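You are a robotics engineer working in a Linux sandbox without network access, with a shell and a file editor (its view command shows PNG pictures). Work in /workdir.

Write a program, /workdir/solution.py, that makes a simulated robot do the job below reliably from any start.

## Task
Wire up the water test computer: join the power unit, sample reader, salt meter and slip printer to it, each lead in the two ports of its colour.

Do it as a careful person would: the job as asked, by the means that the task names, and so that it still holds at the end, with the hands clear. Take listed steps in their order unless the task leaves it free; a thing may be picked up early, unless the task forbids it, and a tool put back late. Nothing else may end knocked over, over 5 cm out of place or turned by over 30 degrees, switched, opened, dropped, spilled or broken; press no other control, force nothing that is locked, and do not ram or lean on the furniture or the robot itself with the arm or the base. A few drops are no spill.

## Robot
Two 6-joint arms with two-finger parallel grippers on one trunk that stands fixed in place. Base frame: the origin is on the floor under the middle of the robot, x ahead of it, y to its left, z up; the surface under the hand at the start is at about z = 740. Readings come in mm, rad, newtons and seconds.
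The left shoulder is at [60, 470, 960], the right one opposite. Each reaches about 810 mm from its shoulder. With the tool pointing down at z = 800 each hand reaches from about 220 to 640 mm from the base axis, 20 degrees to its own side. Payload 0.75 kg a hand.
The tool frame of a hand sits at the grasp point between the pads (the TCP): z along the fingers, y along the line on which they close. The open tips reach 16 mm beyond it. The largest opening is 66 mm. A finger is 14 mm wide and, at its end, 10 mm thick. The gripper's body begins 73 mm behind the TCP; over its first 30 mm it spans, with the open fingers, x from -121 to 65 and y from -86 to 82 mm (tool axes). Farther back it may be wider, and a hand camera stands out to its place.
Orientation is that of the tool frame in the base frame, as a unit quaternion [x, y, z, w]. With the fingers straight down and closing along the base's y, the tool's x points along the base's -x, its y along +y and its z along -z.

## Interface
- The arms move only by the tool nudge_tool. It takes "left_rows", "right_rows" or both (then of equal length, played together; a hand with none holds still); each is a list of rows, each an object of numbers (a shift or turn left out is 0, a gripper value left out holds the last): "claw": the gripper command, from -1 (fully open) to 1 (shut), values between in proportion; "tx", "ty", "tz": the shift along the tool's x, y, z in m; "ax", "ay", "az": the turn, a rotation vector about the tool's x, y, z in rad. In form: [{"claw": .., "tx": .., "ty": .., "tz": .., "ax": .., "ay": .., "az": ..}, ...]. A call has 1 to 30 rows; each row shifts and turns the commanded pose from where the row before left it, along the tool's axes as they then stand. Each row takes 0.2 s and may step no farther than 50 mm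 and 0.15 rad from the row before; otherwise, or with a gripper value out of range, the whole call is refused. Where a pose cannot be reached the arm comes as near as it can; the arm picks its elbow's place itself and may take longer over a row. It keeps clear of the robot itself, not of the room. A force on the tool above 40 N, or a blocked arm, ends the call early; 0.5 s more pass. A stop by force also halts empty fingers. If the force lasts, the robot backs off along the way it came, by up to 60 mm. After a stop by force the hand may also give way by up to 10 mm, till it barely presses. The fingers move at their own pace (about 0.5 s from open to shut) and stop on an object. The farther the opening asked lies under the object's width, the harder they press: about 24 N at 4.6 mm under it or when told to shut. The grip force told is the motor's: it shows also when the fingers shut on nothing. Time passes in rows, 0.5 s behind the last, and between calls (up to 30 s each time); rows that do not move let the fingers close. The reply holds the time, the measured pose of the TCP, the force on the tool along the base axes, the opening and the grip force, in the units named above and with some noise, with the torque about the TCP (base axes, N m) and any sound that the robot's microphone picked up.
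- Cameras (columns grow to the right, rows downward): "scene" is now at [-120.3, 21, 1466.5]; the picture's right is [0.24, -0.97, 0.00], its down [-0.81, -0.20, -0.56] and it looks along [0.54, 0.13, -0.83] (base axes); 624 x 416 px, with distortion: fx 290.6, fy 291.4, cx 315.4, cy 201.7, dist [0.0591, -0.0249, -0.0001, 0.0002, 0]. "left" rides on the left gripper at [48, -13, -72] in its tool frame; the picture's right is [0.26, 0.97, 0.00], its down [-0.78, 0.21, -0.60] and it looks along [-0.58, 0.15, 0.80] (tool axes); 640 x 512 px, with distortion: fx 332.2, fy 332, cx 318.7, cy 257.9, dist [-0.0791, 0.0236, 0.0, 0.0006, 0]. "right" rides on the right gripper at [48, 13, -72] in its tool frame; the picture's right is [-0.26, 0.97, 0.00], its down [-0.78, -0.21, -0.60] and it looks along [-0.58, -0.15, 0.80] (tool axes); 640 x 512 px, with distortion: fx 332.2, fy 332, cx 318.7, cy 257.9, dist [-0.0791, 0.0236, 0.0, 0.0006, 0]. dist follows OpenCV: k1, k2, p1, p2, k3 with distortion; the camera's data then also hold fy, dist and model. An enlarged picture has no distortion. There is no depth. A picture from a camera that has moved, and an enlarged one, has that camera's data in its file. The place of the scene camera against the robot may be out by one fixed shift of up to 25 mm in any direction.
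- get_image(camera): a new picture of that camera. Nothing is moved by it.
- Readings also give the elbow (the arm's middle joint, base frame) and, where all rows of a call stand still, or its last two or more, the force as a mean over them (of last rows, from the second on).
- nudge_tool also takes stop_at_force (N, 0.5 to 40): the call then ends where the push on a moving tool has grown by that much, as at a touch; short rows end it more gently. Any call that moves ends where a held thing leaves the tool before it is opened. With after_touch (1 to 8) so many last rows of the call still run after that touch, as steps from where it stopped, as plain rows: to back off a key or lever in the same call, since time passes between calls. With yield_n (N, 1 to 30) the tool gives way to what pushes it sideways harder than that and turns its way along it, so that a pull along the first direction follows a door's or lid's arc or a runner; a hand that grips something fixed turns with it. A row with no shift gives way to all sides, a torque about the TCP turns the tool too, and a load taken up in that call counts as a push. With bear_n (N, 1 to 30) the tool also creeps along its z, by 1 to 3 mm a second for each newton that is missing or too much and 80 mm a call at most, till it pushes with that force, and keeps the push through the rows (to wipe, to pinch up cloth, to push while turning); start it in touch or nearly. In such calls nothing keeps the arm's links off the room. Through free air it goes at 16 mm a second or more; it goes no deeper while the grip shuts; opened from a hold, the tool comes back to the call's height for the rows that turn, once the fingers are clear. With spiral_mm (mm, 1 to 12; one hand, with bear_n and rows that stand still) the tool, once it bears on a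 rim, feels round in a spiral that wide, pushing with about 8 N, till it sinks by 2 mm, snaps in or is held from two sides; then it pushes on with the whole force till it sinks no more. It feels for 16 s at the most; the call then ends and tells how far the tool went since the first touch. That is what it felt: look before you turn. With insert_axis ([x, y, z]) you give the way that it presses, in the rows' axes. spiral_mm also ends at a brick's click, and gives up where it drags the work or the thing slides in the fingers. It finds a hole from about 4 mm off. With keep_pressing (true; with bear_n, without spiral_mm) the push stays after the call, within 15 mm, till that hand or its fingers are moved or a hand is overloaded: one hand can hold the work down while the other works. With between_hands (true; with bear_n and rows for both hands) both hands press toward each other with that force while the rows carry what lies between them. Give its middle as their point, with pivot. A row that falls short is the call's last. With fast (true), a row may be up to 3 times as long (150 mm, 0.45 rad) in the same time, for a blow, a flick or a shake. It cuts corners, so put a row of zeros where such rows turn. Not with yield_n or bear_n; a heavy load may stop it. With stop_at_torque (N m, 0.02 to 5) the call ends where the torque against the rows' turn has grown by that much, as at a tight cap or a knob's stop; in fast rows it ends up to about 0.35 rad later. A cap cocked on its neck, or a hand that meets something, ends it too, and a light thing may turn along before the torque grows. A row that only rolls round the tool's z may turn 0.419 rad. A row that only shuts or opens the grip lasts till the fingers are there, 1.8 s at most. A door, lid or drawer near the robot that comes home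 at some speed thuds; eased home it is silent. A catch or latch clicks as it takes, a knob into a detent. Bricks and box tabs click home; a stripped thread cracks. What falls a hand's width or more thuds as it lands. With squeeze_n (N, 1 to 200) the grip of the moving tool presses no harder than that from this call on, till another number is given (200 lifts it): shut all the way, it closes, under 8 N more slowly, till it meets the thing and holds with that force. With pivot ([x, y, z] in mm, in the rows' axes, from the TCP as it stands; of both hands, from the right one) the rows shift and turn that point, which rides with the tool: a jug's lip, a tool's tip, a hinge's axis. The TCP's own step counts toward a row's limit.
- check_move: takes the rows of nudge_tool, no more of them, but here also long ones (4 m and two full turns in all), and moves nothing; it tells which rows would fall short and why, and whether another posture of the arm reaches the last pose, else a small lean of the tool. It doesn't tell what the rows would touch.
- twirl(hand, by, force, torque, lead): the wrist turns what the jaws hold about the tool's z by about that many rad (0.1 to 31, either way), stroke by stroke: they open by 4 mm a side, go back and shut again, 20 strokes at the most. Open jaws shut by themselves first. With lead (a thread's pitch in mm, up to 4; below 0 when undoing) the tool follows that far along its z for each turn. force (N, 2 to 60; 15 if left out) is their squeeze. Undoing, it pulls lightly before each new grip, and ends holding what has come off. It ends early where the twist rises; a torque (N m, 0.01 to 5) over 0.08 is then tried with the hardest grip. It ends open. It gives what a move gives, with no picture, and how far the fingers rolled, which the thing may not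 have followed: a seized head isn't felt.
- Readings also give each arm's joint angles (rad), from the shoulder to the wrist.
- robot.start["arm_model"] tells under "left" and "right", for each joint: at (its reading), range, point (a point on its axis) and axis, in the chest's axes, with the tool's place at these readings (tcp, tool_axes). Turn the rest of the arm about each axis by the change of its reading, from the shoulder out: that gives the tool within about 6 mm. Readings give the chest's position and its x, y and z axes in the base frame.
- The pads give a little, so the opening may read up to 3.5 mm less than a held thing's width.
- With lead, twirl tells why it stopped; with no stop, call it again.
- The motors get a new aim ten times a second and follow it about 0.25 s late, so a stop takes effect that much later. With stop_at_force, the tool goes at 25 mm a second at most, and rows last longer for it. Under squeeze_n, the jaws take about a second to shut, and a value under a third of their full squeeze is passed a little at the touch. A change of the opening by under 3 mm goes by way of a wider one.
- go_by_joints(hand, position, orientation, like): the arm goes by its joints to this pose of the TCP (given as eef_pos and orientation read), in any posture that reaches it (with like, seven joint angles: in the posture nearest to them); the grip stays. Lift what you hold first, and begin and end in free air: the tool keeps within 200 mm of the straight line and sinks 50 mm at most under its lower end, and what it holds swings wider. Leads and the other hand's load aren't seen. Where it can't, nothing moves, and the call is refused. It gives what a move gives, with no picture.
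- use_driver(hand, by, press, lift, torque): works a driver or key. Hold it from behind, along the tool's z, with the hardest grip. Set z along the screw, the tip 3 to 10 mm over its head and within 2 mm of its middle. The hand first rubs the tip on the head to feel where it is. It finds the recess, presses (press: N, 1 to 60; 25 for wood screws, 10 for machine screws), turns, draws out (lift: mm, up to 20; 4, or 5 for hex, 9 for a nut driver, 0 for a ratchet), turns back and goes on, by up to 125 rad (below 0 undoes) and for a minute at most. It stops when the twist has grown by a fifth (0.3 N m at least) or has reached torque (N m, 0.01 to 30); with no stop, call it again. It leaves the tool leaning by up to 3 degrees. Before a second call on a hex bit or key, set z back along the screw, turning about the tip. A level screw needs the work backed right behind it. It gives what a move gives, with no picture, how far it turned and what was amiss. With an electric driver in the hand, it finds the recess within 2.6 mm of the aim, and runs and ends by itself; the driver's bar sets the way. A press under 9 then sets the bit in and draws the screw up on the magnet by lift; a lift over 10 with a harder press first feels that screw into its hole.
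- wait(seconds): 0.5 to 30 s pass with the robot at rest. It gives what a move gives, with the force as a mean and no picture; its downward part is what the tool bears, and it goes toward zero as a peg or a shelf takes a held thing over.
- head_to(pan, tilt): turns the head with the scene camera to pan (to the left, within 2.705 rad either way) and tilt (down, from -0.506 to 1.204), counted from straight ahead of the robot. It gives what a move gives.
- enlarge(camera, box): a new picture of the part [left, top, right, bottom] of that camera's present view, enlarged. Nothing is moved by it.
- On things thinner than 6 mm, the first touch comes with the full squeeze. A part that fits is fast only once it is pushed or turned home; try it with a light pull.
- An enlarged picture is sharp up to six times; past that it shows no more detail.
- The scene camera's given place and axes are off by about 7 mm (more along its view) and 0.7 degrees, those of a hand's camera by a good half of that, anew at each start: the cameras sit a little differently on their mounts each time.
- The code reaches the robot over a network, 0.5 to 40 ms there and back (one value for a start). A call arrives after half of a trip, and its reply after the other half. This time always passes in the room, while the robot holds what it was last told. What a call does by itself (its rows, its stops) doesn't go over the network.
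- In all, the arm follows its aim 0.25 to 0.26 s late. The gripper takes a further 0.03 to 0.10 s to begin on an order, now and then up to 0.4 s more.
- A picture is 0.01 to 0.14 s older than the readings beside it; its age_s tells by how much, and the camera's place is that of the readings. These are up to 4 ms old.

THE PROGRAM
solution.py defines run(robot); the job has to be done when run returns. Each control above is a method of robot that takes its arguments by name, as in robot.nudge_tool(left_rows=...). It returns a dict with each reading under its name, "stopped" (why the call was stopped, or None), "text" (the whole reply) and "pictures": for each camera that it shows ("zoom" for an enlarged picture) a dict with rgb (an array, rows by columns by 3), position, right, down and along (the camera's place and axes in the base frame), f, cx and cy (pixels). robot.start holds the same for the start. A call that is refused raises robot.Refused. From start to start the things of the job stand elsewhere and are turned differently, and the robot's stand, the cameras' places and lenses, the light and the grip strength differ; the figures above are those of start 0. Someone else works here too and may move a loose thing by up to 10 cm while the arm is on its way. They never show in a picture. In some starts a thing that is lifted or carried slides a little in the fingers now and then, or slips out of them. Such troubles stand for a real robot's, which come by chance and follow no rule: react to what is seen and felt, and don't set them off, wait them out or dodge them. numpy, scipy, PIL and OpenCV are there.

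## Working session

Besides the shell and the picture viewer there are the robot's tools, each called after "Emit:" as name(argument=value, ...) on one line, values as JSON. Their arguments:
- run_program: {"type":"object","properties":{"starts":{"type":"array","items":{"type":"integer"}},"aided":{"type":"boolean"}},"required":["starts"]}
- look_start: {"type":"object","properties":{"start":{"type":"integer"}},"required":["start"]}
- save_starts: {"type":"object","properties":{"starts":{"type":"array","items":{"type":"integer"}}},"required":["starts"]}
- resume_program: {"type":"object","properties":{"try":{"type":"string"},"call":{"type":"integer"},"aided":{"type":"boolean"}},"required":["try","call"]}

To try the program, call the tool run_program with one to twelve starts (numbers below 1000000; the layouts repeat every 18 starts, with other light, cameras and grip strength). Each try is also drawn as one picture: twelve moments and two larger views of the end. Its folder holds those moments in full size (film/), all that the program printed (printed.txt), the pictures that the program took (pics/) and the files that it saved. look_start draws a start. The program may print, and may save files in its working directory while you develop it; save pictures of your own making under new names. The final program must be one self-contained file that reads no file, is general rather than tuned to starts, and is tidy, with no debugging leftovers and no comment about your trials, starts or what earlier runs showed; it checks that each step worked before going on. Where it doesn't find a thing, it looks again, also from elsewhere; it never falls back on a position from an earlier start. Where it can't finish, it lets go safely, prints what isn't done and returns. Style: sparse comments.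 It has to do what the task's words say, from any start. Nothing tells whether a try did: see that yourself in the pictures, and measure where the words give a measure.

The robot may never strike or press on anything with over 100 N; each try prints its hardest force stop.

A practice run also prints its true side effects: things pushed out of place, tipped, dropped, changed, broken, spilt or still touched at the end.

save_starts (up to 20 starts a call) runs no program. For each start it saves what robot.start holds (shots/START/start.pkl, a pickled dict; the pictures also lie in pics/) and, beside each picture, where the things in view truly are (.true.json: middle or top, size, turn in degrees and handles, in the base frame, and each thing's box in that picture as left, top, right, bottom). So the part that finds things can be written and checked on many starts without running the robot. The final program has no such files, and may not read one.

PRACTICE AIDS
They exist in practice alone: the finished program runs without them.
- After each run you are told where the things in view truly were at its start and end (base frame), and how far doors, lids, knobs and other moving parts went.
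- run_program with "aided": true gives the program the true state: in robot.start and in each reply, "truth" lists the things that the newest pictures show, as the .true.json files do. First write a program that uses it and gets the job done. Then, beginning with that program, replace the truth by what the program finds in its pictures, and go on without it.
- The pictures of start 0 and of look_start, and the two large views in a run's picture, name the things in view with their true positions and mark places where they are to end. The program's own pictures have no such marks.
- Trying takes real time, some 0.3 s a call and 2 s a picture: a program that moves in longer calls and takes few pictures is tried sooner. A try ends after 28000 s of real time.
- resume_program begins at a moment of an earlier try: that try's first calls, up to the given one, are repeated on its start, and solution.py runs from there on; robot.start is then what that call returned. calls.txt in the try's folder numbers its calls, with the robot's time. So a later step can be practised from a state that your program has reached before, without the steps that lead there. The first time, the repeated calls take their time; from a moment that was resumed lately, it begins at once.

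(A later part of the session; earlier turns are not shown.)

```bash
cd /workdir; cat src/b_vision.py
```

```text
class View:
    """An enlarged (undistorted) picture, white-balanced, with the camera's pose."""

    def __init__(self, picture, camera=None):
        self.f = picture["f"]
        self.centre = np.array([picture["cx"], picture["cy"]])
        self.given = pose(picture["position"], Rotation.from_matrix(
            np.column_stack([picture["right"], picture["down"], picture["along"]])).as_matrix())
        self.camera = self.given if camera is None else camera
        rgb = cv2.GaussianBlur(picture["rgb"].astype(np.float32), (0, 0), 1.0)
        sample = rgb[::4, ::4].reshape(-1, 3) + 1
        sample = sample[sample.mean(1) > np.percentile(sample.mean(1), 30)]
        chroma = np.log(sample[:, ::2] / sample[:, 1:2])
        cast = np.median(chroma, 0)
        for width in (0.3, 0.15, 0.1):
            near = np.linalg.norm(chroma - cast, axis=1) < width
            cast = np.median(chroma[near], 0) if near.any() else cast
        self.rgb = rgb / np.exp([cast[0], 0, cast[1]]).astype(np.float32)
        self.grey = self.rgb.mean(2)
        bright = np.clip((rgb[..., :2].min(2) - 150) / 100, 0, 1) * ndimage.maximum_filter(rgb[..., :2].min(2) > 245, 5)
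        self.glare = cv2.morphologyEx(bright, cv2.MORPH_TOPHAT, np.ones((25, 25)))
        self.size = np.array(self.grey.shape[::-1])
        self.hidden = np.zeros(self.grey.shape, np.uint8)

    def project(self, points):
        c = apply(inv(self.camera), points)
        return c[..., :2] / np.maximum(c[..., 2:], 1) * self.f + self.centre

    def scale(self, points):
        """Pixels per mm at these points."""
        return self.f / np.maximum(apply(inv(self.camera), points)[..., 2], 1)

    def ray(self, pixels):
        flat = (np.asarray(pixels, float) - self.centre) / self.f
        return np.concatenate([flat, np.ones_like(flat[..., :1])], -1) @ self.camera[:3, :3].T

    def at_height(self, pixels, z):
        ray, eye = self.ray(pixels), self.camera[:3, 3]
        return eye + ray * (z - eye[2]) / np.minimum(ray[..., 2:], -1e-3)

    def shows(self, pixels):
        inside = np.all((pixels > 3) & (pixels < self.size - 4), -1)
        return inside & (sample_at(self.hidden, pixels) == 0)

    def hide_plate(self, margin):
        eye = self.camera[:3, 3]
        edge = max(PLATE_FRONT + (PLATE_FRONT - eye[0]) * (z - TABLE) / (eye[2] - z) for z in (PLATE_TOP, PLATE_UNDERSIDE))
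        pixels = np.moveaxis(np.indices(self.grey.shape)[::-1], 0, -1)
        self.hidden[self.at_height(pixels, TABLE)[..., 0] < edge + margin] = 255

    def hide_fingers(self, tool, width):
        for side in (-1, 1):
            c = finger(side, width)
            pixels = self.project(apply(tool, np.vstack([c[:4], c[:4] + 1.5 * (c[4:] - c[:4])])))
            cv2.fillConvexPoly(self.hidden, cv2.convexHull(pixels.astype(np.int32)), 255)
        margin = int(1.0 * self.scale(tool[:3, 3])) | 1
        self.hidden = cv2.dilate(self.hidden, np.ones((margin, margin), np.uint8))

    def hide_plug(self, T, colour):
        self.hidden[silhouette(self, T, colour)] = 255

    def bluish(self):
        """Black plastic is slightly blue, which shadows are not."""
        r, _, b = np.moveaxis(cv2.GaussianBlur(self.rgb, (0, 0), 1.0), -1, 0)
        return np.clip(np.log((b + 4) / (r + 4)), -0.05, 0.15)

    def tint(self, colour):
        """An image that is high on that colour and falls off at its edge."""
        r, g, b = np.moveaxis(self.rgb, -1, 0)
        if colour == "black":
            return 250 * self.bluish() - 45 * np.log(self.grey + 4)
        if colour == "yellow":
            # Glare washes yellow out to white.
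            plain = np.minimum(r, g) - b
            return np.maximum(plain, self.glare * cv2.dilate(plain, np.ones((25, 25))))
        return r - np.maximum(g, b) if colour == "red" else b - np.maximum(r, g) / 2 - r / 2

    def likeness(self, colour):
        """From 0 to 1, how much each pixel looks like a lead of that colour."""
        if colour != "black":
            return np.clip((self.tint(colour) / (self.rgb.max(2) + 15) - 0.12) / 0.2, 0, 1)
        scale = np.clip(self.scale(self.at_height(self.size / 2, TABLE)), 0.9, 6.8)
        span = int(6 * scale) | 1
        closed = lambda small: ndimage.grey_erosion(ndimage.grey_closing(np.pad(small, span), span)[span:-span, span:-span], 3)
        shade = 1 - self.grey / (coarsely(closed, self.grey) + 1)
        bluish = self.bluish()
        bluish += np.minimum(coarsely(closed, -bluish), 0)
        # Blue things tinge the table round them.
        tinged = coarsely(lambda small: ndimage.gaussian_filter(small, scale), self.likeness("blue"))
        bluish = np.minimum(bluish, np.maximum(0.15 - 2 * tinged, 0.01))
        dull = np.clip((0.35 - np.ptp(self.rgb, axis=2) / (self.rgb.max(2) + 15)) / 0.1, 0, 1)
        return np.clip((np.maximum(shade, 0.22) + 4 * bluish - 0.46) / 0.16, 0, 1) * dull


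def coarsely(work, image):
    """Does this work on the image at an eighth of its size."""
    small = cv2.resize(image, None, fx=0.125, fy=0.125, interpolation=cv2.INTER_AREA)
    return cv2.resize(work(small), image.shape[::-1], interpolation=cv2.INTER_LINEAR)


def sample_at(image, pixels):
    pixels = np.asarray(pixels)
    return ndimage.map_coordinates(image, [pixels[..., 1], pixels[..., 0]], order=1, mode="nearest")


def finger(side, width):
    return (FINGER + [0, width / 2, 0]) * [1, side, 1]


def find_edges(image, pixels, normals, reach):
    """Offset along each normal to where the image falls most steeply, and by how much it falls."""
    steps = np.arange(-np.ceil(reach) - 2, np.ceil(reach) + 2.1, 0.5)
    profile = sample_at(image, pixels[:, None] + steps[None, :, None] * normals[:, None])
    fall, steps = profile[:, :-6] - profile[:, 6:], steps[3:-3]
    best = np.argmax((fall * np.exp(-0.5 * (steps / (1.2 * reach)) ** 2))[:, 1:-1], 1) + 1
    rows = np.arange(len(best))
    for _ in range(3):
        climb = (fall[rows, best + 1] > fall[rows, best]).astype(int) - (fall[rows, best - 1] > fall[rows, best])
        best = np.clip(best + climb, 1, len(steps) - 2)
    a, b, c = (fall[rows, best + k] for k in (-1, 0, 1))
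    peak = (b >= a) & (b >= c)
    return steps[best] + np.clip(0.25 * (c - a) / np.maximum(2 * b - a - c, 1e-6), -0.5, 0.5), b * peak


class Fit:
    """A pose moved till a model's outlines lie on the picture's edges.

    parts holds (view, image, outline); outline(view, pose) gives model points and their outward
    image normals. prior is the expected pose, spread its doubt in mm and degrees along its own axes.
    """

    def __init__(self, start, parts, spread, reaches=(3, 2, 1.2, 0.8, 0.5, 0.5), prior=None):
        prior = start if prior is None else prior
        pull = 1 / np.r_[spread[:3], np.radians(spread[3:])]
        self.pose, self.count, self.support, self.doubt = start, 0, 0.0, np.array(spread, float)
        for reach in reaches:
            slopes, gaps, weights = (np.concatenate(x) for x in zip(*(self.measure(*p, reach) for p in parts)))
            if len(gaps) < 8:
                self.count, self.support = 0, 0.0
                return
            off, step = to_vector(inv(prior) @ self.pose), np.zeros(6)
            for tolerance in reach * np.array([0.6, 0.4, 0.3, 0.2, 0.2]):
                w = weights / (1 + ((gaps - slopes @ step) / tolerance) ** 2) ** 2 / (0.1 + 0.3 * reach) ** 2
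                system = slopes.T @ (slopes * w[:, None]) + np.diag(pull ** 2)
                step = np.linalg.solve(system, slopes.T @ (w * gaps) - pull ** 2 * off)
            self.pose = self.pose @ from_vector(step)
        self.count = len(gaps)
        self.support = float(np.mean((weights > 0.25) * np.exp(-0.5 * ((gaps - slopes @ step) / 0.25) ** 2)))
        self.doubt = np.sqrt(np.diag(np.linalg.inv(system))) * np.repeat([1, np.degrees(1)], 3)

    def measure(self, view, image, outline, reach):
        points, normals = outline(view, self.pose)
        seen = view.shows(view.project(apply(self.pose, points)))
        points, normals = points[seen], normals[seen]
        if len(points) < 3:
            return np.zeros((0, 6)), np.zeros(0), np.zeros(0)
        pixels = view.project(apply(self.pose, points))
        scale = view.scale(apply(self.pose, points).mean(0))
        offsets, strengths = find_edges(image, pixels, normals, max(reach * scale, 1.5))
        moved = [view.project(apply(self.pose @ from_vector(1e-4 * e), points)) - pixels for e in np.eye(6)]
        slopes = np.column_stack([np.sum(m * normals, 1) for m in moved]) / 1e-4
        weights = np.clip(strengths / max(0.5 * np.percentile(strengths, 70), 6), 0, 1) ** 2
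        weights *= view.shows(pixels + offsets[:, None] * normals)
        return slopes / scale, offsets / scale, weights


def along_edges(view, T, edges, inside, spacing=1.0):
    """Points along straight model edges, with image normals that point away from the point inside."""
    points, normals = [], []
    for a, b in edges:
        count = max(1, int(round(np.linalg.norm(b - a) / spacing)))
        pa, pb, pc = view.project(apply(T, [a, b, inside]))
        normal = unit((pb - pa)[::-1] * [1, -1])
        points.append(a + (b - a) * (np.arange(count)[:, None] + 0.5) / count)
        normals.append(np.tile(normal * np.sign(normal @ (pa - pc)), (count, 1)))
    return np.vstack(points), np.vstack(normals)


def finger_outline(width):
    def outline(view, T):
        found = []
        for side in (-1, 1):
            c = finger(side, width)
            edges = [(c[0], c[2]), (c[1], c[1] + 0.6 * (c[5] - c[1])), (c[2], c[2] + 0.6 * (c[6] - c[2]))]
            if side * inv(T)[1] @ view.camera[:, 3] < width / 2 - 3:
                edges.append((c[0], c[1]))
            found.append(along_edges(view, T, edges, c[[0, 1, 2, 5, 6]].mean(0)))
        return tuple(np.vstack(x) for x in zip(*found))
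    return outline


def plug_solids(view, T, colour):
    """Point clouds whose hulls are the body, the boot, the lead's first stretch and the pin."""
    eye = unit(apply(inv(T), view.camera[:3, 3]))
    across = unit(np.cross(eye, [0.8, 0.6, 0]))
    ball = ring(12) @ np.array([across, np.cross(eye, across)]) * BODY_ROUND
    body = (corners(BODY - BODY_ROUND)[:, None] + ball).reshape(-1, 3)
    boot, lead = (np.vstack([np.column_stack([np.full(12, x), ring(12) * r]) for x, r in ends])
                  for ends in (BOOT, ((BOOT[1][0], 3.5), (-45, 4.0))))
    length, wide, high = PIN[colour]
    return body, boot, lead, corners((length / 2, wide, high)) + [BODY[0] + length / 2, 0, 0]


def silhouette(view, T, colour, parts=slice(None)):
    mask = np.zeros_like(view.hidden)
    for solid in plug_solids(view, T, colour)[parts]:
        outline = cv2.convexHull(view.project(apply(T, solid)).astype(np.int32))
        cv2.fillConvexPoly(mask, outline, 1)
        cv2.polylines(mask, [outline], True, 1, int(1.6 * view.scale(T[:3, 3])) + 1)
    return mask > 0


def hull(pixels):
    return cv2.convexHull(pixels.astype(np.float32), returnPoints=False).ravel()


def plug_outline(colour):
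    def outline(view, T):
        solids = plug_solids(view, T, colour)
        pixels = [view.project(apply(T, s)) for s in solids]
        orders = [hull(p) for p in pixels]
        margin = 0.6 * view.scale(T[:3, 3])
        from_front = apply(inv(T), view.camera[:3, 3])[0] > BODY[0]
        found = []
        for k in (0, 1):
            loop = solids[k][orders[k]]
            edges = [(a, b) for a, b in zip(loop, np.roll(loop, 1, 0)) if np.linalg.norm(a - b) > 0.5]
            points, normals = along_edges(view, T, edges, loop.mean(0))
            keep = np.ones(len(points), bool)
            for other in (1 - k, 2, 3)[:2 + from_front]:
                shape = pixels[other][orders[other]].astype(np.float32)
                keep &= [cv2.pointPolygonTest(shape, tuple(p), True) < -margin
                         for p in view.project(apply(T, points))]
            found.append((points[keep], normals[keep]))
        return tuple(np.vstack(x) for x in zip(*found))
    return outline


def oval_outline(wide, high, count):
    def outline(view, T):
        points = np.column_stack([np.zeros(count), ring(count) * [wide, high]])
        pixels = view.project(apply(T, points))
        normals = unit((np.roll(pixels, 1, 0) - np.roll(pixels, -1, 0))[:, ::-1] * [1, -1])
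        return points, normals * np.sign(np.sum(normals * (pixels - pixels.mean(0)), 1))[:, None]
    return outline


def hole_outline(colour):
    wide, high = HOLE[colour]
    if colour not in FLAT_PINS:
        return oval_outline(wide, high, 24)
    edges = [(np.array([0, -wide + 0.7, s * high]), np.array([0, wide - 0.7, s * high])) for s in (-1, 1)]
    edges += [(np.array([0, s * wide, -high + 0.7]), np.array([0, s * wide, high - 0.7])) for s in (-1, 1)]
    return lambda view, T: along_edges(view, T, edges, np.zeros(3), 0.5)


def slide(T, parts, offsets):
    """Of the pose shifted by each of these offsets, the one whose outlines meet the most edge."""
    score = np.zeros(len(offsets))
    for view, image, outline in parts:
        points, normals = outline(view, T)
        blur = max(0.4 * view.scale(T[:3, 3]), 1)
        soft = cv2.GaussianBlur(image, (0, 0), blur)
        slopes = [cv2.Sobel(soft, cv2.CV_32F, *d, scale=blur / 8) for d in ((1, 0), (0, 1))]
        pixels = view.project(apply(T, points)[None] + offsets[:, None])
        seen = view.shows(pixels)
        gx, gy = (sample_at(s, pixels) for s in slopes)
        fall = -(gx * normals[:, 0] + gy * normals[:, 1])
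        score += np.sum(seen * np.maximum(fall, 0) ** 3 / (gx ** 2 + gy ** 2 + 1) / (np.abs(fall) + 4), 1)
    return pose(offsets[np.argmax(score)]) @ T


def grid(*spans):
    """All offsets within (reach, step) along each axis."""
    axes = [np.arange(-int(reach / step), int(reach / step) + 1) * step for reach, step in spans]
    return np.stack(np.meshgrid(*axes), -1).reshape(-1, len(spans)).astype(float)


def fit_mount(shots):
    """The hand camera's true place in the tool frame, from (view, opening) pictures of the fingers."""
    parts = [(view, -view.grey, finger_outline(width)) for view, width in shots]
    start = slide(np.eye(4), parts, grid((14, 1.4), (14, 1.4), (14, 1.4)))
    fit = Fit(start, parts, (10, 10, 10, 0.5, 0.5, 0.5), (2, 1.5, 1, 0.6, 0.5, 0.5), np.eye(4))
    return inv(fit.pose) @ shots[0][0].camera, fit.support


def plug_template(view, T, colour, zoom):
    """Weights round the plug's middle: positive on body, boot and lead, negative just outside."""
    size = int(44 * view.scale(T[:3, 3]) * zoom)
    middle = view.project(T[:3, 3])
    masks = np.zeros((5, 2 * size + 1, 2 * size + 1), np.uint8)
    core = corners((7, 1.3, 1.3)) + [BOOT[1][0] - 7, 0, 0]
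    for mask, solid in zip(masks, (*plug_solids(view, T, colour), core)):
        pixels = (view.project(apply(T, solid)) - middle) * zoom + size
        cv2.fillConvexPoly(mask, cv2.convexHull(np.round(pixels * 8).astype(np.int32)), 1, shift=3)
    body, boot, lead, pin, core = masks > 0
    gap = cv2.distanceTransform((~(body | boot)).astype(np.uint8), cv2.DIST_L2, 3) * 44 / size
    rim = (gap > 1) & (gap < 6) & ~lead & ~(pin & (colour == "black"))
    parts = ((0.72, body), (0.16, boot & ~body), (0.12, core & ~body & ~boot), (-0.9, rim))
    return sum(weight * mask / max(mask.sum(), 1) for weight, mask in parts).astype(np.float32)


def search_plugs(view, colour, allowed, guess=None):
    """Lying plugs of this colour at allowed places, as (score, pose), the best first."""
    height = TABLE + BODY[2] if guess is None else guess[2, 3]
    scale = view.scale(view.at_height(view.size / 2, height) if guess is None else guess[:3, 3])
    zoom = min(1.0, 1.2 / scale)
    small, unknown = (cv2.resize(image.astype(np.float32), None, fx=zoom, fy=zoom, interpolation=cv2.INTER_AREA)
                      for image in (view.likeness(colour) * (view.hidden == 0), view.hidden > 0))
    mass = cv2.GaussianBlur(small, (0, 0), 5 * scale * zoom)
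    blob = mass - 0.6 * cv2.GaussianBlur(small, (0, 0), 16 * scale * zoom)
    peaks = np.argwhere((blob == ndimage.maximum_filter(blob, 11)) & (mass > 0.55))
    peaks = peaks[np.argsort(-blob[tuple(peaks.T)])][:, ::-1]
    places = view.at_height((peaks + 0.5) / zoom - 0.5, height)
    pad = int(150 * scale * zoom)
    padded = cv2.copyMakeBorder(small + 0.4 * unknown, pad, pad, pad, pad, cv2.BORDER_CONSTANT, value=0.4)

    def match(peak, place, yaw):
        template = plug_template(view, pose(place) @ turn(z=yaw), colour, zoom)
        play = 12
        low, high = peak + pad - len(template) // 2 - play, peak + pad + len(template) // 2 + play + 1
        scores = cv2.matchTemplate(padded[low[1]:high[1], low[0]:high[0]], template, cv2.TM_CCORR)
        _, score, _, at = cv2.minMaxLoc(scores)
        score -= 0.08 * (abs(wrap(yaw - (0 if guess is None else heading(guess)))) > 100)
        return score, pose(view.at_height((peak + at - play + 0.5) / zoom - 0.5, height)) @ turn(z=yaw)

    found = []
    for peak, place in [c for c in zip(peaks, places) if allowed(c[1]) and view.scale(c[1]) < 2.4 * scale][:8]:
        rough = max((match(peak, place, yaw) for yaw in range(0, 360, 15)), key=lambda m: m[0])[1]
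        found.append(max((match(peak, place, heading(rough) + d) for d in range(-9, 10, 3)), key=lambda m: m[0]))
    return distinct([f for f in found if f[0] > 0.4], 17)


def distinct(found, gap):
    kept = []
    for item in sorted(found, key=lambda f: -f[0]):
        if all(np.linalg.norm(item[1][:3, 3] - other[1][:3, 3]) > gap for other in kept):
            kept.append(item)
    return kept


def fit_plug(view, colour, guess, spread=(6, 6, 6, 4, 4, 10)):
    parts = [(view, view.tint(colour), plug_outline(colour))]
    return Fit(guess, parts, spread, (4, 3, 2, 1.2, 0.8, 0.5, 0.5))


def fit_held(view, colour, guess, search=False):
    """The plug between the pads, where it can only have slid and pitched."""
    parts = [(view, view.tint(colour), plug_outline(colour))]
    spread, reaches = (3, 0.7, 3, 1, 4, 1), (3, 2, 1.2, 0.8, 0.5, 0.5)
    best = Fit(guess, parts, spread, reaches)
    if search and best.support < 0.75:
        offsets = grid((12, 1), (0, 1), (9, 1)) @ guess[:3, :3].T
        fits = [Fit(slide(guess @ turn(y=pitch), parts, offsets), parts, spread, reaches[1:]) for pitch in range(-30, 31, 10)]
        best = max([best] + fits, key=lambda fit: fit.support * min(fit.count, 50) - 18 * abs(to_vector(inv(guess) @ fit.pose)[4]))
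    return best


def lead_shadow(view, colour, plug):
    """For each point of AROUND a lying plug, whether this view leaves room for a lead there."""
    whole, pin = (silhouette(view, plug, colour, parts) for parts in (slice(None), slice(3, None)))
    masks = [view.likeness(c) * ~(whole if c == colour else pin & (c == "black")) for c in COLOURS]
    image = np.pad(np.max([*masks, view.hidden > 0], 0), 1, constant_values=1)
    return sample_at(image, view.project(apply(plug, AROUND)) + 1)


def port_parts(view, colour):
    pale = -view.rgb.min(2)
    hole = pale if colour in ("black", "blue", "red") else -view.grey
    return [(view, pale, oval_outline(DISC, DISC, 90)), (view, hole, hole_outline(colour))]


def disc_likeness(view, colour):
    if colour != "black":
        return view.likeness(colour)
    dull = np.ptp(view.rgb, axis=2) < 0.3 * (view.rgb.max(2) + 15)
    return np.clip(2.2 - 3 * view.grey / np.percentile(view.grey, 85), 0, 1) * dull


def fit_port(view, colour, guess, reach, spread=(15, 15, 15, 5, 5, 6)):
    parts = port_parts(view, colour)
    sight = unit(guess[:3, 3] - view.camera[:3, 3])
    across = unit(np.cross(sight, [0, 0, 1]))
    offsets = grid((reach, 2.5), (reach, 1.0), (reach, 1.0)) @ [sight, across, np.cross(sight, across)]
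    start = slide(guess, [(view, parts[0][1], oval_outline(DISC, DISC, 36))], offsets)
    rough = Fit(start, parts[:1], spread, (1.5, 1, 0.7), guess)
    fit = Fit(rough.pose, parts, spread, (0.8, 0.6, 0.5, 0.5), guess)
    within = view.project(apply(fit.pose, np.column_stack([np.zeros(48), ring(48) * 11])))
    within = within[view.shows(within)]
    if fit.count < 30 or len(within) < 8 or np.mean(sample_at(disc_likeness(view, colour), within)) < 0.5:
        fit.support = 0.0
    return fit


def search_ports(view, colour):
    """Free ports of this colour on upright faces toward the robot, as (score, pose)."""
    height = TABLE + PORT_HEIGHT
    pale = view.rgb.min(2)
    inside = disc_likeness(view, colour)
    middle = view.at_height(view.size / 2, height)
    half = int(18 * view.scale(middle))

    def band(radius):
        mask = np.zeros((2 * half + 1, 2 * half + 1), np.float32)
        pixels = view.project(middle + np.column_stack([np.zeros(48), ring(48) * radius])) - view.project(middle)
        np.add.at(mask, tuple(np.clip(np.round(pixels + half).astype(int), 0, 2 * half).T[::-1]), 1 / 48)
        return mask

    response = cv2.filter2D(pale, -1, band(DISC + 0.7) - band(DISC - 3.5)) * cv2.filter2D(inside, -1, band(11))
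    peaks = np.argwhere((response == ndimage.maximum_filter(response, half)) & (response > 5))
    found = []
    for peak in sorted(peaks, key=lambda p: -response[tuple(p)])[:8]:
        guess = pose(view.at_height(peak[::-1], height))
        fit = Fit(guess, [(view, -pale, oval_outline(DISC - 0.4, DISC - 0.4, 48))], (25, 25, 25, 1, 1, 7), (3, 2, 1.5))
        points = np.column_stack([np.zeros(48), ring(48)])
        rim, within = (view.project(apply(fit.pose, points * r)) for r in (DISC + 0.6, DISC - 3.5))
        step = sample_at(pale, rim) - sample_at(pale, within)
        score = np.mean((step > max(0.35 * np.median(step), 12)) * sample_at(inside, within) * view.shows(rim))
        if score > 0.6:
            found.append((score + 0.2 * fit.support, pose(view.at_height(view.project(fit.pose[:3, 3]), height))))
    return found


def table_map(view, image):
    """The image as seen from straight above, on the points of MAP."""
    return cv2.remap((image * (view.hidden == 0)).astype(np.float32), view.project(MAP).astype(np.float32), None,
                     cv2.INTER_LINEAR)


def map_distance(mask):
    return ndimage.distance_transform_edt(~mask) * MAP_STEP


def search_gaps(view, colour, over, allowed):
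    """Where the lead of this colour is broken by the lead of another that lies over it."""
    tint, grey = table_map(view, view.tint(colour)), table_map(view, view.grey)
    masks = {c: table_map(view, view.likeness(c)) > 0.6 for c in COLOURS[1:] if c != over}
    labels, count = ndimage.label(masks.pop(colour) & (tint > 0.5 * ndimage.maximum_filter(tint, 9)), np.ones((3, 3)))
    pieces = [map_distance(labels == k) for k in range(1, count + 1) if np.sum(labels == k) > 12]
    clear = (map_distance(np.any([grey < 1, *masks.values()], 0)) > 4) & (grey < 0.75 * ndimage.maximum_filter(grey, 9)) & allowed(MAP)
    spans = [np.maximum(a, b) + 100 * ~clear for a, b in itertools.combinations(pieces, 2)]
    return [MAP.reshape(-1, 3)[span.argmin()] for span in spans if span.min() < 8]


def search_crossings(view, bright, dark, allowed):
    """Where these two leads cross: round such a place their colours take turns."""
    masks = {colour: table_map(view, view.likeness(colour)) > 0.6 for colour in COLOURS[1:]}
    grey = table_map(view, view.grey)
    masks["black"] = (grey < 0.68 * ndimage.grey_closing(grey, 7)) & (map_distance(np.any([grey < 1, *masks.values()], 0)) > 3.5)
    cells = np.argwhere((map_distance(masks[bright]) < 3) & (map_distance(masks[dark]) < 16) & allowed(MAP))
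    signs, votes = masks[bright] * 1.0 - masks[dark], np.zeros(MAP.shape[:2])
    for cell, radius in itertools.product(cells, (11, 15, 19, 24, 30, 36)):
        around = sample_at(signs, cell[::-1] + ring(150) * radius / MAP_STEP)
        around = around[np.abs(around) > 0.5] > 0
        votes[tuple(cell)] += np.sum(around != np.roll(around, 1)) == 4
    labels, count = ndimage.label(ndimage.binary_dilation(votes >= 3, iterations=5))
    spots = [votes * (labels == k) for k in range(1, count + 1)]
    return [MAP[spot == spot.max()].mean(0) for spot in spots if np.sum(spot >= 3) > 5]


def fit_seated(view, colour, guess, reach):
    """A port with a plug in it: the fits of the port's rim and of the plug."""
    hidden = view.hidden.copy()
    rim = [(view, -view.rgb.min(2), oval_outline(DISC - 0.2, DISC - 0.2, 72))]
    sight = unit(guess[:3, 3] - view.camera[:3, 3])
    across = unit(np.cross(sight, [0, 0, 1]))
    place = slide(guess, rim, grid((reach, 0.7), (reach, 0.7)) @ [across, np.cross(sight, across)])
    view.hide_plug(place @ shift(-BODY[0]), colour)
    port = Fit(place, rim, (6, 6, 6, 1, 1, 3), (1.5, 1, 0.8))
    view.hidden = hidden
    parts = [(view, view.tint(colour), plug_outline(colour))]
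    place = slide(port.pose @ shift(-BODY[0] - 5), parts, grid((7, 0.5), (2, 0.5)) @ port.pose[:3, :2].T)
    return port, Fit(place, parts, (5, 0.7, 0.2, 1, 0.5, 4), (1.5, 1, 0.8))
```

```bash
cd /workdir; cat src/c_arm.py; cat src/d_bench.py
```

```text
PARK = (290, 480, 980)
CRUISE, HIGH, OVERHEAD, LANE = 818.0, 965.0, 885.0, 65.0


class Arm:
    """One arm: kinematics, moves that allow for the joints' friction, and its camera."""

    def __init__(self, robot, side):
        self.robot, self.side = robot, side
        self.sign = 1 if side == "left" else -1
        model, chest = robot.start["arm_model"][side], np.array(robot.start["chest position"])
        self.used = [i for i, axis in enumerate(model["axis"]) if np.any(axis)]
        self.zero, self.limits, self.axes, self.points = (
            np.array(model[key], float)[self.used] for key in ("at", "range", "axis", "point"))
        self.axes, self.points = unit(self.axes), self.points + chest
        self.zero_tool = pose(model["tcp"] + chest, Rotation.from_matrix(np.transpose(model["tool_axes"])).as_matrix())
        self.links = np.linalg.norm(np.diff([*self.points[[1, 2, 4]], self.zero_tool[:3, 3]], axis=0), axis=1)
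        self.lens = robot.start["pictures"][side]
        self.mount = None
        # From the scene camera's frame to the frame of this arm's readings.
        self.frame = np.eye(4)
        self.front = np.inf
        self.held, self.snapped = None, False
        self.read(robot.start)
        self.command = self.tool

    def forward(self, joints):
        T, axes, points = np.eye(4), [], []
        for axis, point, angle in zip(self.axes, self.points, joints - self.zero):
            axes.append(T[:3, :3] @ axis)
            points.append(apply(T, point))
            R = cv2.Rodrigues(axis * angle)[0]
            T = T @ pose(point - R @ point, R)
        T = T @ self.zero_tool
        return T, np.vstack([np.cross(axes, T[:3, 3] - points).T, np.transpose(axes)])

    def solve(self, target, seed=None):
        """Joint angles for a tool pose, and by how many mm they miss it."""
        joints = np.array(self.joints if seed is None else seed, float)
        weight = np.repeat([1, 200], 3)
        for _ in range(40):
            T, J = self.forward(joints)
            miss = np.r_[target[:3, 3] - T[:3, 3], cv2.Rodrigues(target[:3, :3] @ T[:3, :3].T)[0].ravel()] * weight
            if np.linalg.norm(miss) < 0.01:
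                break
            J = J * weight[:, None]
            step = J.T @ np.linalg.solve(J @ J.T + 9 * np.eye(6), miss)
            joints = np.clip(joints + step * min(1, 0.4 / np.abs(step).max()), *self.limits.T)
        return joints, np.linalg.norm(miss)

    def stretch(self, tools):
        """The wrist's distance from the shoulder, as a share of the most that it can be."""
        wrist = tools[..., :3, 3] - self.links[2] * tools[..., :3, 2]
        return np.linalg.norm(wrist - self.points[1], axis=-1) / self.links[:2].sum()

    def strain(self, tools):
        """How awkward these tool poses are for the joints and for the plate that the arms stand on."""
        upper, fore, hand = self.links
        along = tools[:, :3, 2]
        way = tools[:, :3, 3] - hand * along - self.points[1]
        span, out = np.linalg.norm(way, axis=1), unit(way * [1, 1, 0])
        slope = np.arcsin(way[:, 2] / span) - np.arccos(np.clip((span ** 2 + fore ** 2 - upper ** 2) / (2 * span * fore), -1, 1))
        outward, sideways = np.sum(along * out, 1), np.abs(np.cross(out, along)[:, 2])
        ahead = outward * np.cos(slope) + along[:, 2] * np.sin(slope)
        bend = outward * np.sin(slope) - along[:, 2] * np.cos(slope)
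        yaw = wrap(heading(tools) + 180)
        roll = np.maximum(np.abs(yaw - np.degrees(np.arctan2(out[:, 1], out[:, 0]))), np.abs(yaw) + 20)
        body = apply(tools, HAND)
        plate = np.minimum(PLATE_FRONT + 9 - body[..., 0], PLATE_TOP - body[..., 2]).max(1)
        return (excess((self.stretch(tools) - 0.92) / 0.018) + excess((0.3 - bend - 0.5 * sideways) / 0.08)
                + excess((-0.2 - ahead) / 0.06) + excess((roll - 105) / 14) + excess(plate / 5))

    def read(self, reply):
        self.tool = pose(reply[self.side + "_eef_pos"], Rotation.from_quat(reply[self.side + "_orientation"]).as_matrix())
        self.width, self.force = reply[self.side + "_width"], np.array(reply[self.side + "_ft_force"])
        self.joints = self.solve(self.tool, np.array(reply[self.side + "_joint angles"])[self.used])[0]

    def lead(self):
        """How far each joint's command is ahead of the joint."""
        return self.solve(self.command)[0] - self.joints

    def band(self, tool):
        """The leads (falling, rising) within which friction keeps each joint still."""
        reach = np.linalg.norm(tool[:2, 3] - self.points[1, :2])
        return np.array([[-3, -13 - 0.032 * reach, -8, -2.7, -5, -3], [3, 7, 6, 2.7, 5, 3]]) / 1000

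    def rows(self, path, pace=25.0):
        rows, last = [], self.command
        for target in path:
            start, swing = last, to_vector(inv(last) @ target)[3:]
            way = target[:3, 3] - start[:3, 3]
            count = int(max(np.linalg.norm(way) / pace, np.linalg.norm(swing) / max(0.12, pace / 400))) + 1
            for share in np.arange(1, count + 1) / count:
                now = pose(start[:3, 3] + share * way, start[:3, :3] @ Rotation.from_rotvec(share * swing).as_matrix())
                step = to_vector(inv(last) @ now) / [1000, 1000, 1000, 1, 1, 1]
                rows.append(dict(zip(("tx", "ty", "tz", "ax", "ay", "az"), step.tolist())))
                last = now
        return rows

    def can_follow(self, path):
        try:
            return "fall short" not in self.robot.check_move(**{self.side + "_rows": self.rows(path, 250)[:30]})["text"]
        except self.robot.Refused:
            return False

    def send(self, rows, **options):
        try:
            reply = self.robot.nudge_tool(**{self.side + "_rows": rows}, **options)
        except self.robot.Refused as refusal:
            raise Trouble(f"the {self.side} arm refused a move: {refusal}")
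        self.read(reply)
        self.snapped |= "snap" in "".join(line for line in reply["text"].splitlines() if "heard" in line)
        if reply["stopped"] or "commanded pose" in reply["text"]:
            self.command = self.tool
        if self.held is not None and self.width < 11:
            self.held = None
            raise Trouble("the plug slipped out of the fingers")
        return reply["stopped"]

    def drive(self, path, pace=25.0, opening=None, rest=0):
        """Commands these poses in turn, as they are."""
        rows = self.rows(path, pace) + [{}] * rest
        if opening is not None:
            rows[0]["claw"] = 1 - opening / 33
        self.command = path[-1]
        for first in range(0, len(rows), 30):
            stopped = self.send(rows[first:first + 30])
            if stopped:
                raise Trouble(f"the {self.side} arm was stopped: {stopped}")

    def move(self, *targets, pace=25.0, opening=None, rest=0, free=True):
        """Moves through these poses, commanding each joint beyond its goal by its friction band."""
        path, goal, lead = [], self.joints, self.lead()
        for target in targets:
            before, goal = goal, self.solve(target, goal)[0]
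            band = self.band(target)
            lead = np.where(np.abs(goal - before) < 0.0008, np.clip(lead, *band), np.where(goal > before, band[1], band[0]))
            path.append(target @ inv(self.forward(goal)[0]) @ self.forward(goal + lead)[0])
        self.drive(path, pace, opening, rest)
        if distance(self.tool, targets[-1]) > 30:
            self.command = self.tool
            raise Trouble(f"the {self.side} arm fell short")
        if free:
            # The true command is never told; what the joints did shows where it must be.
            lead, way = self.lead(), self.joints - before
            moved = (np.abs(way) > 0.003) & (way * (goal - before) > 0)
            likely = np.where(moved, np.where(way > 0, band[1], band[0]), np.clip(lead, *band))
            self.command = (self.command @ inv(self.forward(self.joints + lead)[0])
                            @ self.forward(self.joints + lead + 0.75 * (likely - lead))[0])

    def settle(self, target, tolerance, tries=3):
        """Moves to the pose and corrects till the miss along each base axis is within tolerance."""
        for _ in range(tries):
            self.move(target, rest=2)
            note("miss", self.tool[:3, 3] - target[:3, 3])
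            if np.all(np.abs(self.tool[:3, 3] - target[:3, 3]) < tolerance):
                return

    def above(self, T, height):
        """The pose raised to this height, or as far toward it as is easy for the arm."""
        poses = np.array([raised(T, max(0, z - T[2, 3])) for z in np.linspace(CRUISE, height, 8)])
        strain = self.strain(poses)
        return poses[np.flatnonzero(strain < strain[0] + 2)[-1]]

    def travel(self, target, opening=None, height=CRUISE):
        """Goes there at a height that clears the leads, and along a lane that clears the devices."""
        ends = [self.above(T, height) for T in (self.tool, target)]
        lane = []
        if abs(target[1, 3] - self.tool[1, 3]) > 25:
            for T in ends:
                T = shift(min(0, self.front - LANE - T[0, 3])) @ T
                body = apply(T, HAND)
                lane.append(raised(T, np.max(OVERHEAD - body[body[:, 0] > self.front - 10, 2], initial=0)))
        path = [self.tool]
        for T in (ends[0], *lane, ends[1]):
            if min(distance(T, path[-1]), distance(T, target)) > 4:
                path.append(T)
        self.move(*path[1:], target, pace=35, opening=opening)

    def park(self):
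        home = pose(np.multiply(PARK, (1, self.sign, 1))) @ hand_axes(0, 0)
        if distance(self.tool, home) > 25:
            self.travel(home)

    def grip(self, opening):
        if opening:
            self.held = None
        return self.send([{"claw": 1 - opening / 33}])

    def picture(self, box):
        return self.robot.enlarge(camera=self.side, box=[int(v) for v in box])["pictures"]["zoom"]

    def calibrate(self):
        """Finds where the camera truly sits from how it sees the fingers against the table."""
        best = -1
        for yaw in (0, -45, 45):
            self.move(pose((330, 200 * self.sign, 905)) @ hand_axes(yaw, -10), pace=40, opening=34)
            shots = []
            for opening in (34, 66):
                self.grip(opening)
                view = View(self.picture((120, 80, 520, 400)))
                view.camera = inv(self.tool) @ view.given
                shots.append((view, self.width))
            mount, support = fit_mount(shots)
            note("calibration", self.side, support, to_vector(inv(view.camera) @ mount))
            if support > best:
                best, self.mount = support, mount
            if best > 0.85:
                return

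    def look(self, point, radius):
        """A view round this point, so many mm to each side, with the fingers masked."""
        c = apply(inv(self.tool @ self.mount), point)
        size = np.array(self.lens["rgb"].shape[1::-1])
        scale = self.lens["f"] / max(c[2], 30)
        half = size / 2 * np.clip(2 * radius * scale / size[1], 1 / 6, 1)
        middle = np.clip(c[:2] * scale + [self.lens["cx"], self.lens["cy"]], half, size - half)
        view = View(self.picture(np.r_[middle - half, middle + half]), self.tool @ self.mount)
        view.hide_fingers(self.tool, self.width)
        return view


LEAD, SIDE_ROOM, PENNED = 440.0, 55.0, 40.0
# How far before the devices a plug still lies safely on the table.
DEEPEST = 225.0


class Port:
    def __init__(self, colour, place):
        self.colour, self.place = colour, place
        self.on_computer = self.filled = False
        self.failures = self.relays = self.waits = 0
        self.plug = self.insertion = None
        self.last_plug = place

    def __str__(self):
        return f"the {self.colour} port of the {'computer' if self.on_computer else DEVICES[self.colour]}"


class Bench:
    """What the cameras show of ports and leads, in the scene camera's frame."""

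    def __init__(self, robot, arms):
        self.robot, self.arms = robot, arms
        self.ports, self.views, self.loose = [], [], {}
        # What the hand cameras saw from close by: (colour, pose, whether a plug lay there).
        self.sightings = []

    def ports_of(self, colour):
        return sorted((p for p in self.ports if p.colour == colour), key=lambda p: p.place[1, 3])

    def depth(self, points):
        """How far behind the devices' faces these points lie."""
        xs, ys = np.transpose([p.place[:2, 3] for p in self.ports])
        return points[..., 0] - xs[np.argmin(np.abs(points[..., 1:2] - ys), -1)]

    def on_table(self, points):
        ys, depth = [p.place[1, 3] for p in self.ports], self.depth(points)
        return (depth < -18) & (depth > -360) & (points[..., 1] > min(ys) - 170) & (points[..., 1] < max(ys) + 200)

    def intrusion(self, ports, points):
        """By how many mm a plug lying at these points is in the way of leads in these ports."""
        worst = np.full(points.shape[:-1], -SIDE_ROOM)
        for colour in {p.colour for p in ports}:
            ends = np.array([p.place[:2, 3] for p in ports if p.colour == colour])
            (x, y), half = ends.mean(0), np.ptp(ends[:, 1]) / 2
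            aside = np.abs(points[..., 1] - y)
            # A lead that is in at both ends hangs as half an ellipse.
            bow = (2 * LEAD / np.pi - half) * np.sqrt(np.maximum(1 - (aside / (half + 45)) ** 2, 0)) * (half > 0)
            worst = np.maximum(worst, np.minimum(half + SIDE_ROOM - aside, 85 + np.maximum(bow, 80) - x + points[..., 0]))
        return worst

    def hemming(self, point):
        """By how many mm a plug lying there is within the reach of finished leads."""
        return self.intrusion([port for port in self.ports if all(p.filled for p in self.ports_of(port.colour))], point)

    def crowding(self, tools):
        """How close the hand comes to table, devices and seated plugs in these tool poses."""
        body = apply(tools, HAND)
        room = body[..., 2] - TABLE - 12
        for port in self.ports:
            x, y = np.moveaxis(body[..., :2] - port.place[:2, 3], -1, 0)
            half, top = (50, COMPUTER_TOP) if port.on_computer else (80, DEVICE_TOP[port.colour])
            top = np.where(port.on_computer & (x > 95), 1020, np.minimum(top, 845 + x))
            room = np.where((np.abs(y) < half) & (x > -10), np.minimum(room, body[..., 2] - top), room)
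            if port.filled:
                room = np.where((np.abs(y) < 32) & (x > -55), np.minimum(room, body[..., 2] - 785), room)
        fingers = apply(tools, np.vstack([finger(side, 30) for side in (-1, 1)]))
        return excess((15 - room.min(1)) / 5) + excess((self.depth(fingers).max(1) + 8) / 2.5)

    def scene_views(self, x, ys=(390, 30, -330), half=(84, 56)):
        for arm in self.arms:
            arm.park()
        middles = self.scene.project([[x, y, TABLE] for y in ys])
        boxes = np.clip(np.hstack([middles - half, middles + half]), 0, np.tile(self.scene.size, 2))
        return [View(self.robot.enlarge(camera="scene", box=[int(v) for v in box])["pictures"]["zoom"]) for box in boxes]

    def hand_views(self, stands):
        """Views from above the table's near side, from each (sideways offset, tilt) of each arm."""
        views = []
        for arm in self.arms:
            for y, tilt in stands:
                arm.move(pose((285, y * arm.sign, 935)) @ hand_axes(0, tilt), pace=45, opening=66)
                views.append(arm.look(arm.tool[:3, 3], 500))
                views[-1].camera = inv(arm.frame) @ views[-1].camera
                views[-1].hide_plate(30)
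            arm.park()
        return views

    def find_ports(self):
        found, views = {}, []
        for attempt in range(4):
            if attempt < 3:
                self.robot.head_to(pan=0.03 + 0.05 * attempt, tilt=0.95 - 0.04 * attempt)
                self.scene = View(self.robot.get_image(camera="scene")["pictures"]["scene"])
                views += self.scene_views(520) if attempt == 0 else self.scene_views(540, range(-450, 600, 200), (60, 40))
            else:
                views += self.hand_views(((400, 0), (200, 0)))
            found = {c: distinct([f for view in views for f in search_ports(view, c) if f[0] > 0.85], 70) for c in COLOURS}
            if all(len(pair) >= 2 for pair in found.values()):
                break
        self.ports = [Port(c, place) for c, pair in found.items() if len(pair) >= 2 for _, place in pair[:2]]
        if not self.ports:
            raise Trouble("no pair of ports was found")
        middle = np.median([p.place[1, 3] for p in self.ports])
        for colour in {p.colour for p in self.ports}:
            min(self.ports_of(colour), key=lambda p: abs(p.place[1, 3] - middle)).on_computer = True
        self.set_lanes()
        note("ports", [p.place for p in self.ports])

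    def set_lanes(self):
        for arm in self.arms:
            arm.front = min(p.place[0, 3] for p in self.ports) + arm.frame[0, 3]

    def check_ports(self):
        """Follows ports that have moved, and notices plugs that have come out."""
        for colour in COLOURS:
            free = distinct([f for view in self.views for f in search_ports(view, colour)], 30)
            for port in self.ports_of(colour):
                score, place = max((f for f in free if distance(f[1], port.place) < 125), key=lambda f: f[0], default=(0, None))
                if port.filled and score > 0.96: note("filled port scores", str(port), score)
                if score > 1.1:
                    if port.filled: note("CAME OUT", str(port))
                    port.filled = False
                    if distance(place, port.place) > 6:
                        note("PORT MOVED", str(port), place)
                        port.place = pose(place[:3, 3], port.place[:3, :3])

    def find_plugs(self, views, colour):
        seated = [p.place[:3, 3] for p in self.ports_of(colour) if p.filled]
        allowed = lambda p: self.on_table(p) and all(np.linalg.norm(p - end) < 560 for end in seated)
        astray = lambda plug: max(min(distance(plug, p.place) for p in self.ports_of(colour)) - 300, 0) / 1000
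        found = distinct([(score - astray(plug), plug) for view in views for score, plug in search_plugs(view, colour, allowed)], 28)
        for seen_colour, seen, there in self.sightings:
            for k, (score, plug) in enumerate(found):
                if seen_colour == colour and distance(seen, plug) < 20:
                    found[k] = (max(score, 0.75), seen) if there else (score - 0.2, plug)
        return sorted(found, key=lambda f: -f[0])

    def verify(self, colour, plug):
        """Has a hand camera look at what may be a plug."""
        self.sightings.append((colour, plug, False))
        view = self.view_of(plug[:3, 3], 110)
        view.hide_plate(30)
        found = search_plugs(view, colour, lambda p: np.linalg.norm(p - plug[:3, 3]) < 55)
        note("verify", colour, plug, found[:2])
        if found and found[0][0] > 0.52:
            self.sightings[-1] = colour, pose(plug[:3, 3], found[0][1][:3, :3]), True

    def survey(self):
        """Looks the bench over; where plugs are missing, the hands look too."""
        self.views = self.scene_views(np.median([p.place[0, 3] for p in self.ports]) - 105)
        for view in self.views:
            view.hide_plate(-12)
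        self.check_ports()
        self.set_lanes()
        extra = []
        for colour in COLOURS:
            wanted = sum(not p.filled for p in self.ports_of(colour))
            found = self.find_plugs(self.views, colour) if wanted else []
            for score, plug in found[:wanted + 1]:
                known = any(c == colour and distance(seen, plug) < 20 for c, seen, _ in self.sightings)
                if score <= 0.7 and not known and sum(s > 0.7 for s, _ in found) < wanted:
                    self.verify(colour, plug)
                    found = self.find_plugs(self.views, colour)
            if sum(score > 0.7 for score, _ in found) < wanted:
                extra = extra or self.hand_views(((400, -25), (140, -25)))
                found = self.find_plugs(self.views + extra, colour)
            if wanted: note("loose", colour, found[:3])
            self.loose[colour] = [plug for score, plug in found[:wanted] if score > 0.5]

    def strain(self, arm, tools):
        """How awkward these tool poses are; beyond AWKWARD they are not to be tried."""
        tools = np.reshape(tools, (-1, 4, 4))
        return arm.strain(arm.frame @ tools) + self.crowding(tools)

    def view_of(self, point, radius=500):
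        """A hand camera's view that has this point of the table clear of the fingers and of the plate."""
        stands = []
        for arm, yaw, tilt, away in itertools.product(self.arms, range(-60, 61, 20), range(-55, -14, 10), (220, 260, 300)):
            axes = hand_axes(yaw, tilt)
            tool = pose(point - apply(axes @ arm.mount, away * unit(np.array([0, -0.42, 1])))) @ axes
            x, _, z = (tool @ arm.mount)[:3, 3]
            nearest = x - (x - PLATE_FRONT) * (z - TABLE) / (z - PLATE_UNDERSIDE)
            cost = 3 * self.strain(arm, tool)[0] + excess((nearest + 70 - point[0]) / 15) + (300 - away) / 40 + abs(yaw) / 60
            stands.append((cost, arm, arm.frame @ tool))
        stands.sort(key=lambda stand: stand[0])
        for cost, arm, tool in stands[:10]:
            if arm.can_follow([tool]):
                note("stand", point, cost, arm.side, tool, np.degrees(np.arcsin(np.hypot(*tool[:2, 2]))))
                arm.move(tool, pace=45, opening=66)
                view = arm.look(apply(arm.frame, point), radius)
                view.camera = inv(arm.frame) @ view.camera
                arm.park()
                return view
        raise Trouble("no hand camera reaches over the leads")

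    def crossings(self, pair, plugs):
        """The upper colour at each crossing of two leads behind these plugs, the nearest to the plugs first."""
        bright, dark = sorted(pair, key=lambda colour: colour == "black")
        middle = np.mean([plug[:3, 3] for plug in plugs], 0)
        for back in (170, 90):
            view = self.view_of(np.mean([apply(plug, [-back, 0, 0]) for plug in plugs], 0))
            gaps = search_gaps(view, bright, dark, self.on_table)
            found = [(dark, gap) for gap in gaps]
            found += [(bright, place) for place in search_crossings(view, bright, dark, self.on_table)
                      if all(np.linalg.norm(place - gap) > 35 for gap in gaps)]
            note("crossings", found)
            if found:
                break
        return [upper for upper, place in sorted(found, key=lambda f: np.linalg.norm(f[1] - middle))]

    def clear_spots(self, plug, colour):
        """Poses at which this plug could be laid down, how much is in the way at each, and over how much it would be swept."""
        seen = {c: np.max([table_map(view, view.likeness(c)) for view in self.views], 0) > 0.6 for c in COLOURS}
        x, y, _ = np.moveaxis(apply(inv(plug), MAP), -1, 0)
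        own = seen.pop(colour) & ((np.abs(y) > 40 - 0.25 * x) | (x > 40))
        back = np.median([p.place[0, 3] for p in self.ports]) - MAP[..., 0]
        taken = np.any([own, *seen.values()], 0) & self.on_table(MAP) & (back < DEEPEST + 45)
        room = map_distance(taken)
        room_at = lambda points: sample_at(room, (points[..., 1::-1] - MAP[0, 0, 1::-1]) / MAP_STEP)
        places = MAP[::8, ::12][back[::8, ::12] < DEEPEST] * [1, 1, 0] + [0, 0, TABLE + BODY[2]]
        places = places[(self.depth(places) < -65) & self.on_table(places + [0, 120, 0]) & self.on_table(places - [0, 120, 0])]
        # Other leads that the plug, or its lead behind it, would be swept over.
        ways = np.stack([np.linspace(apply(plug, [-back, 0, 0]), places - [0.3 * back, 0, 0], 60) for back in (0, 50, 100)], 1)
        over = np.any((room_at(ways) < 4) & (np.linalg.norm(ways - ways[0], axis=-1) > 12), 0).sum(0)
        spots = np.tile([turn(z=yaw) for yaw in range(-90, 91, 18)], (len(places), 1, 1, 1))
        spots[..., :3, 3] = places[:, None]
        over, spots = np.repeat(over, spots.shape[1]), spots.reshape(-1, 4, 4)
        along = apply(spots, np.array([[x, 0, 0] for x in (-16, -4, 8, 22)], float))
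        return spots, excess((30 - room_at(along).min(1)) / 8) + (heading(spots) / 35) ** 2, over
```

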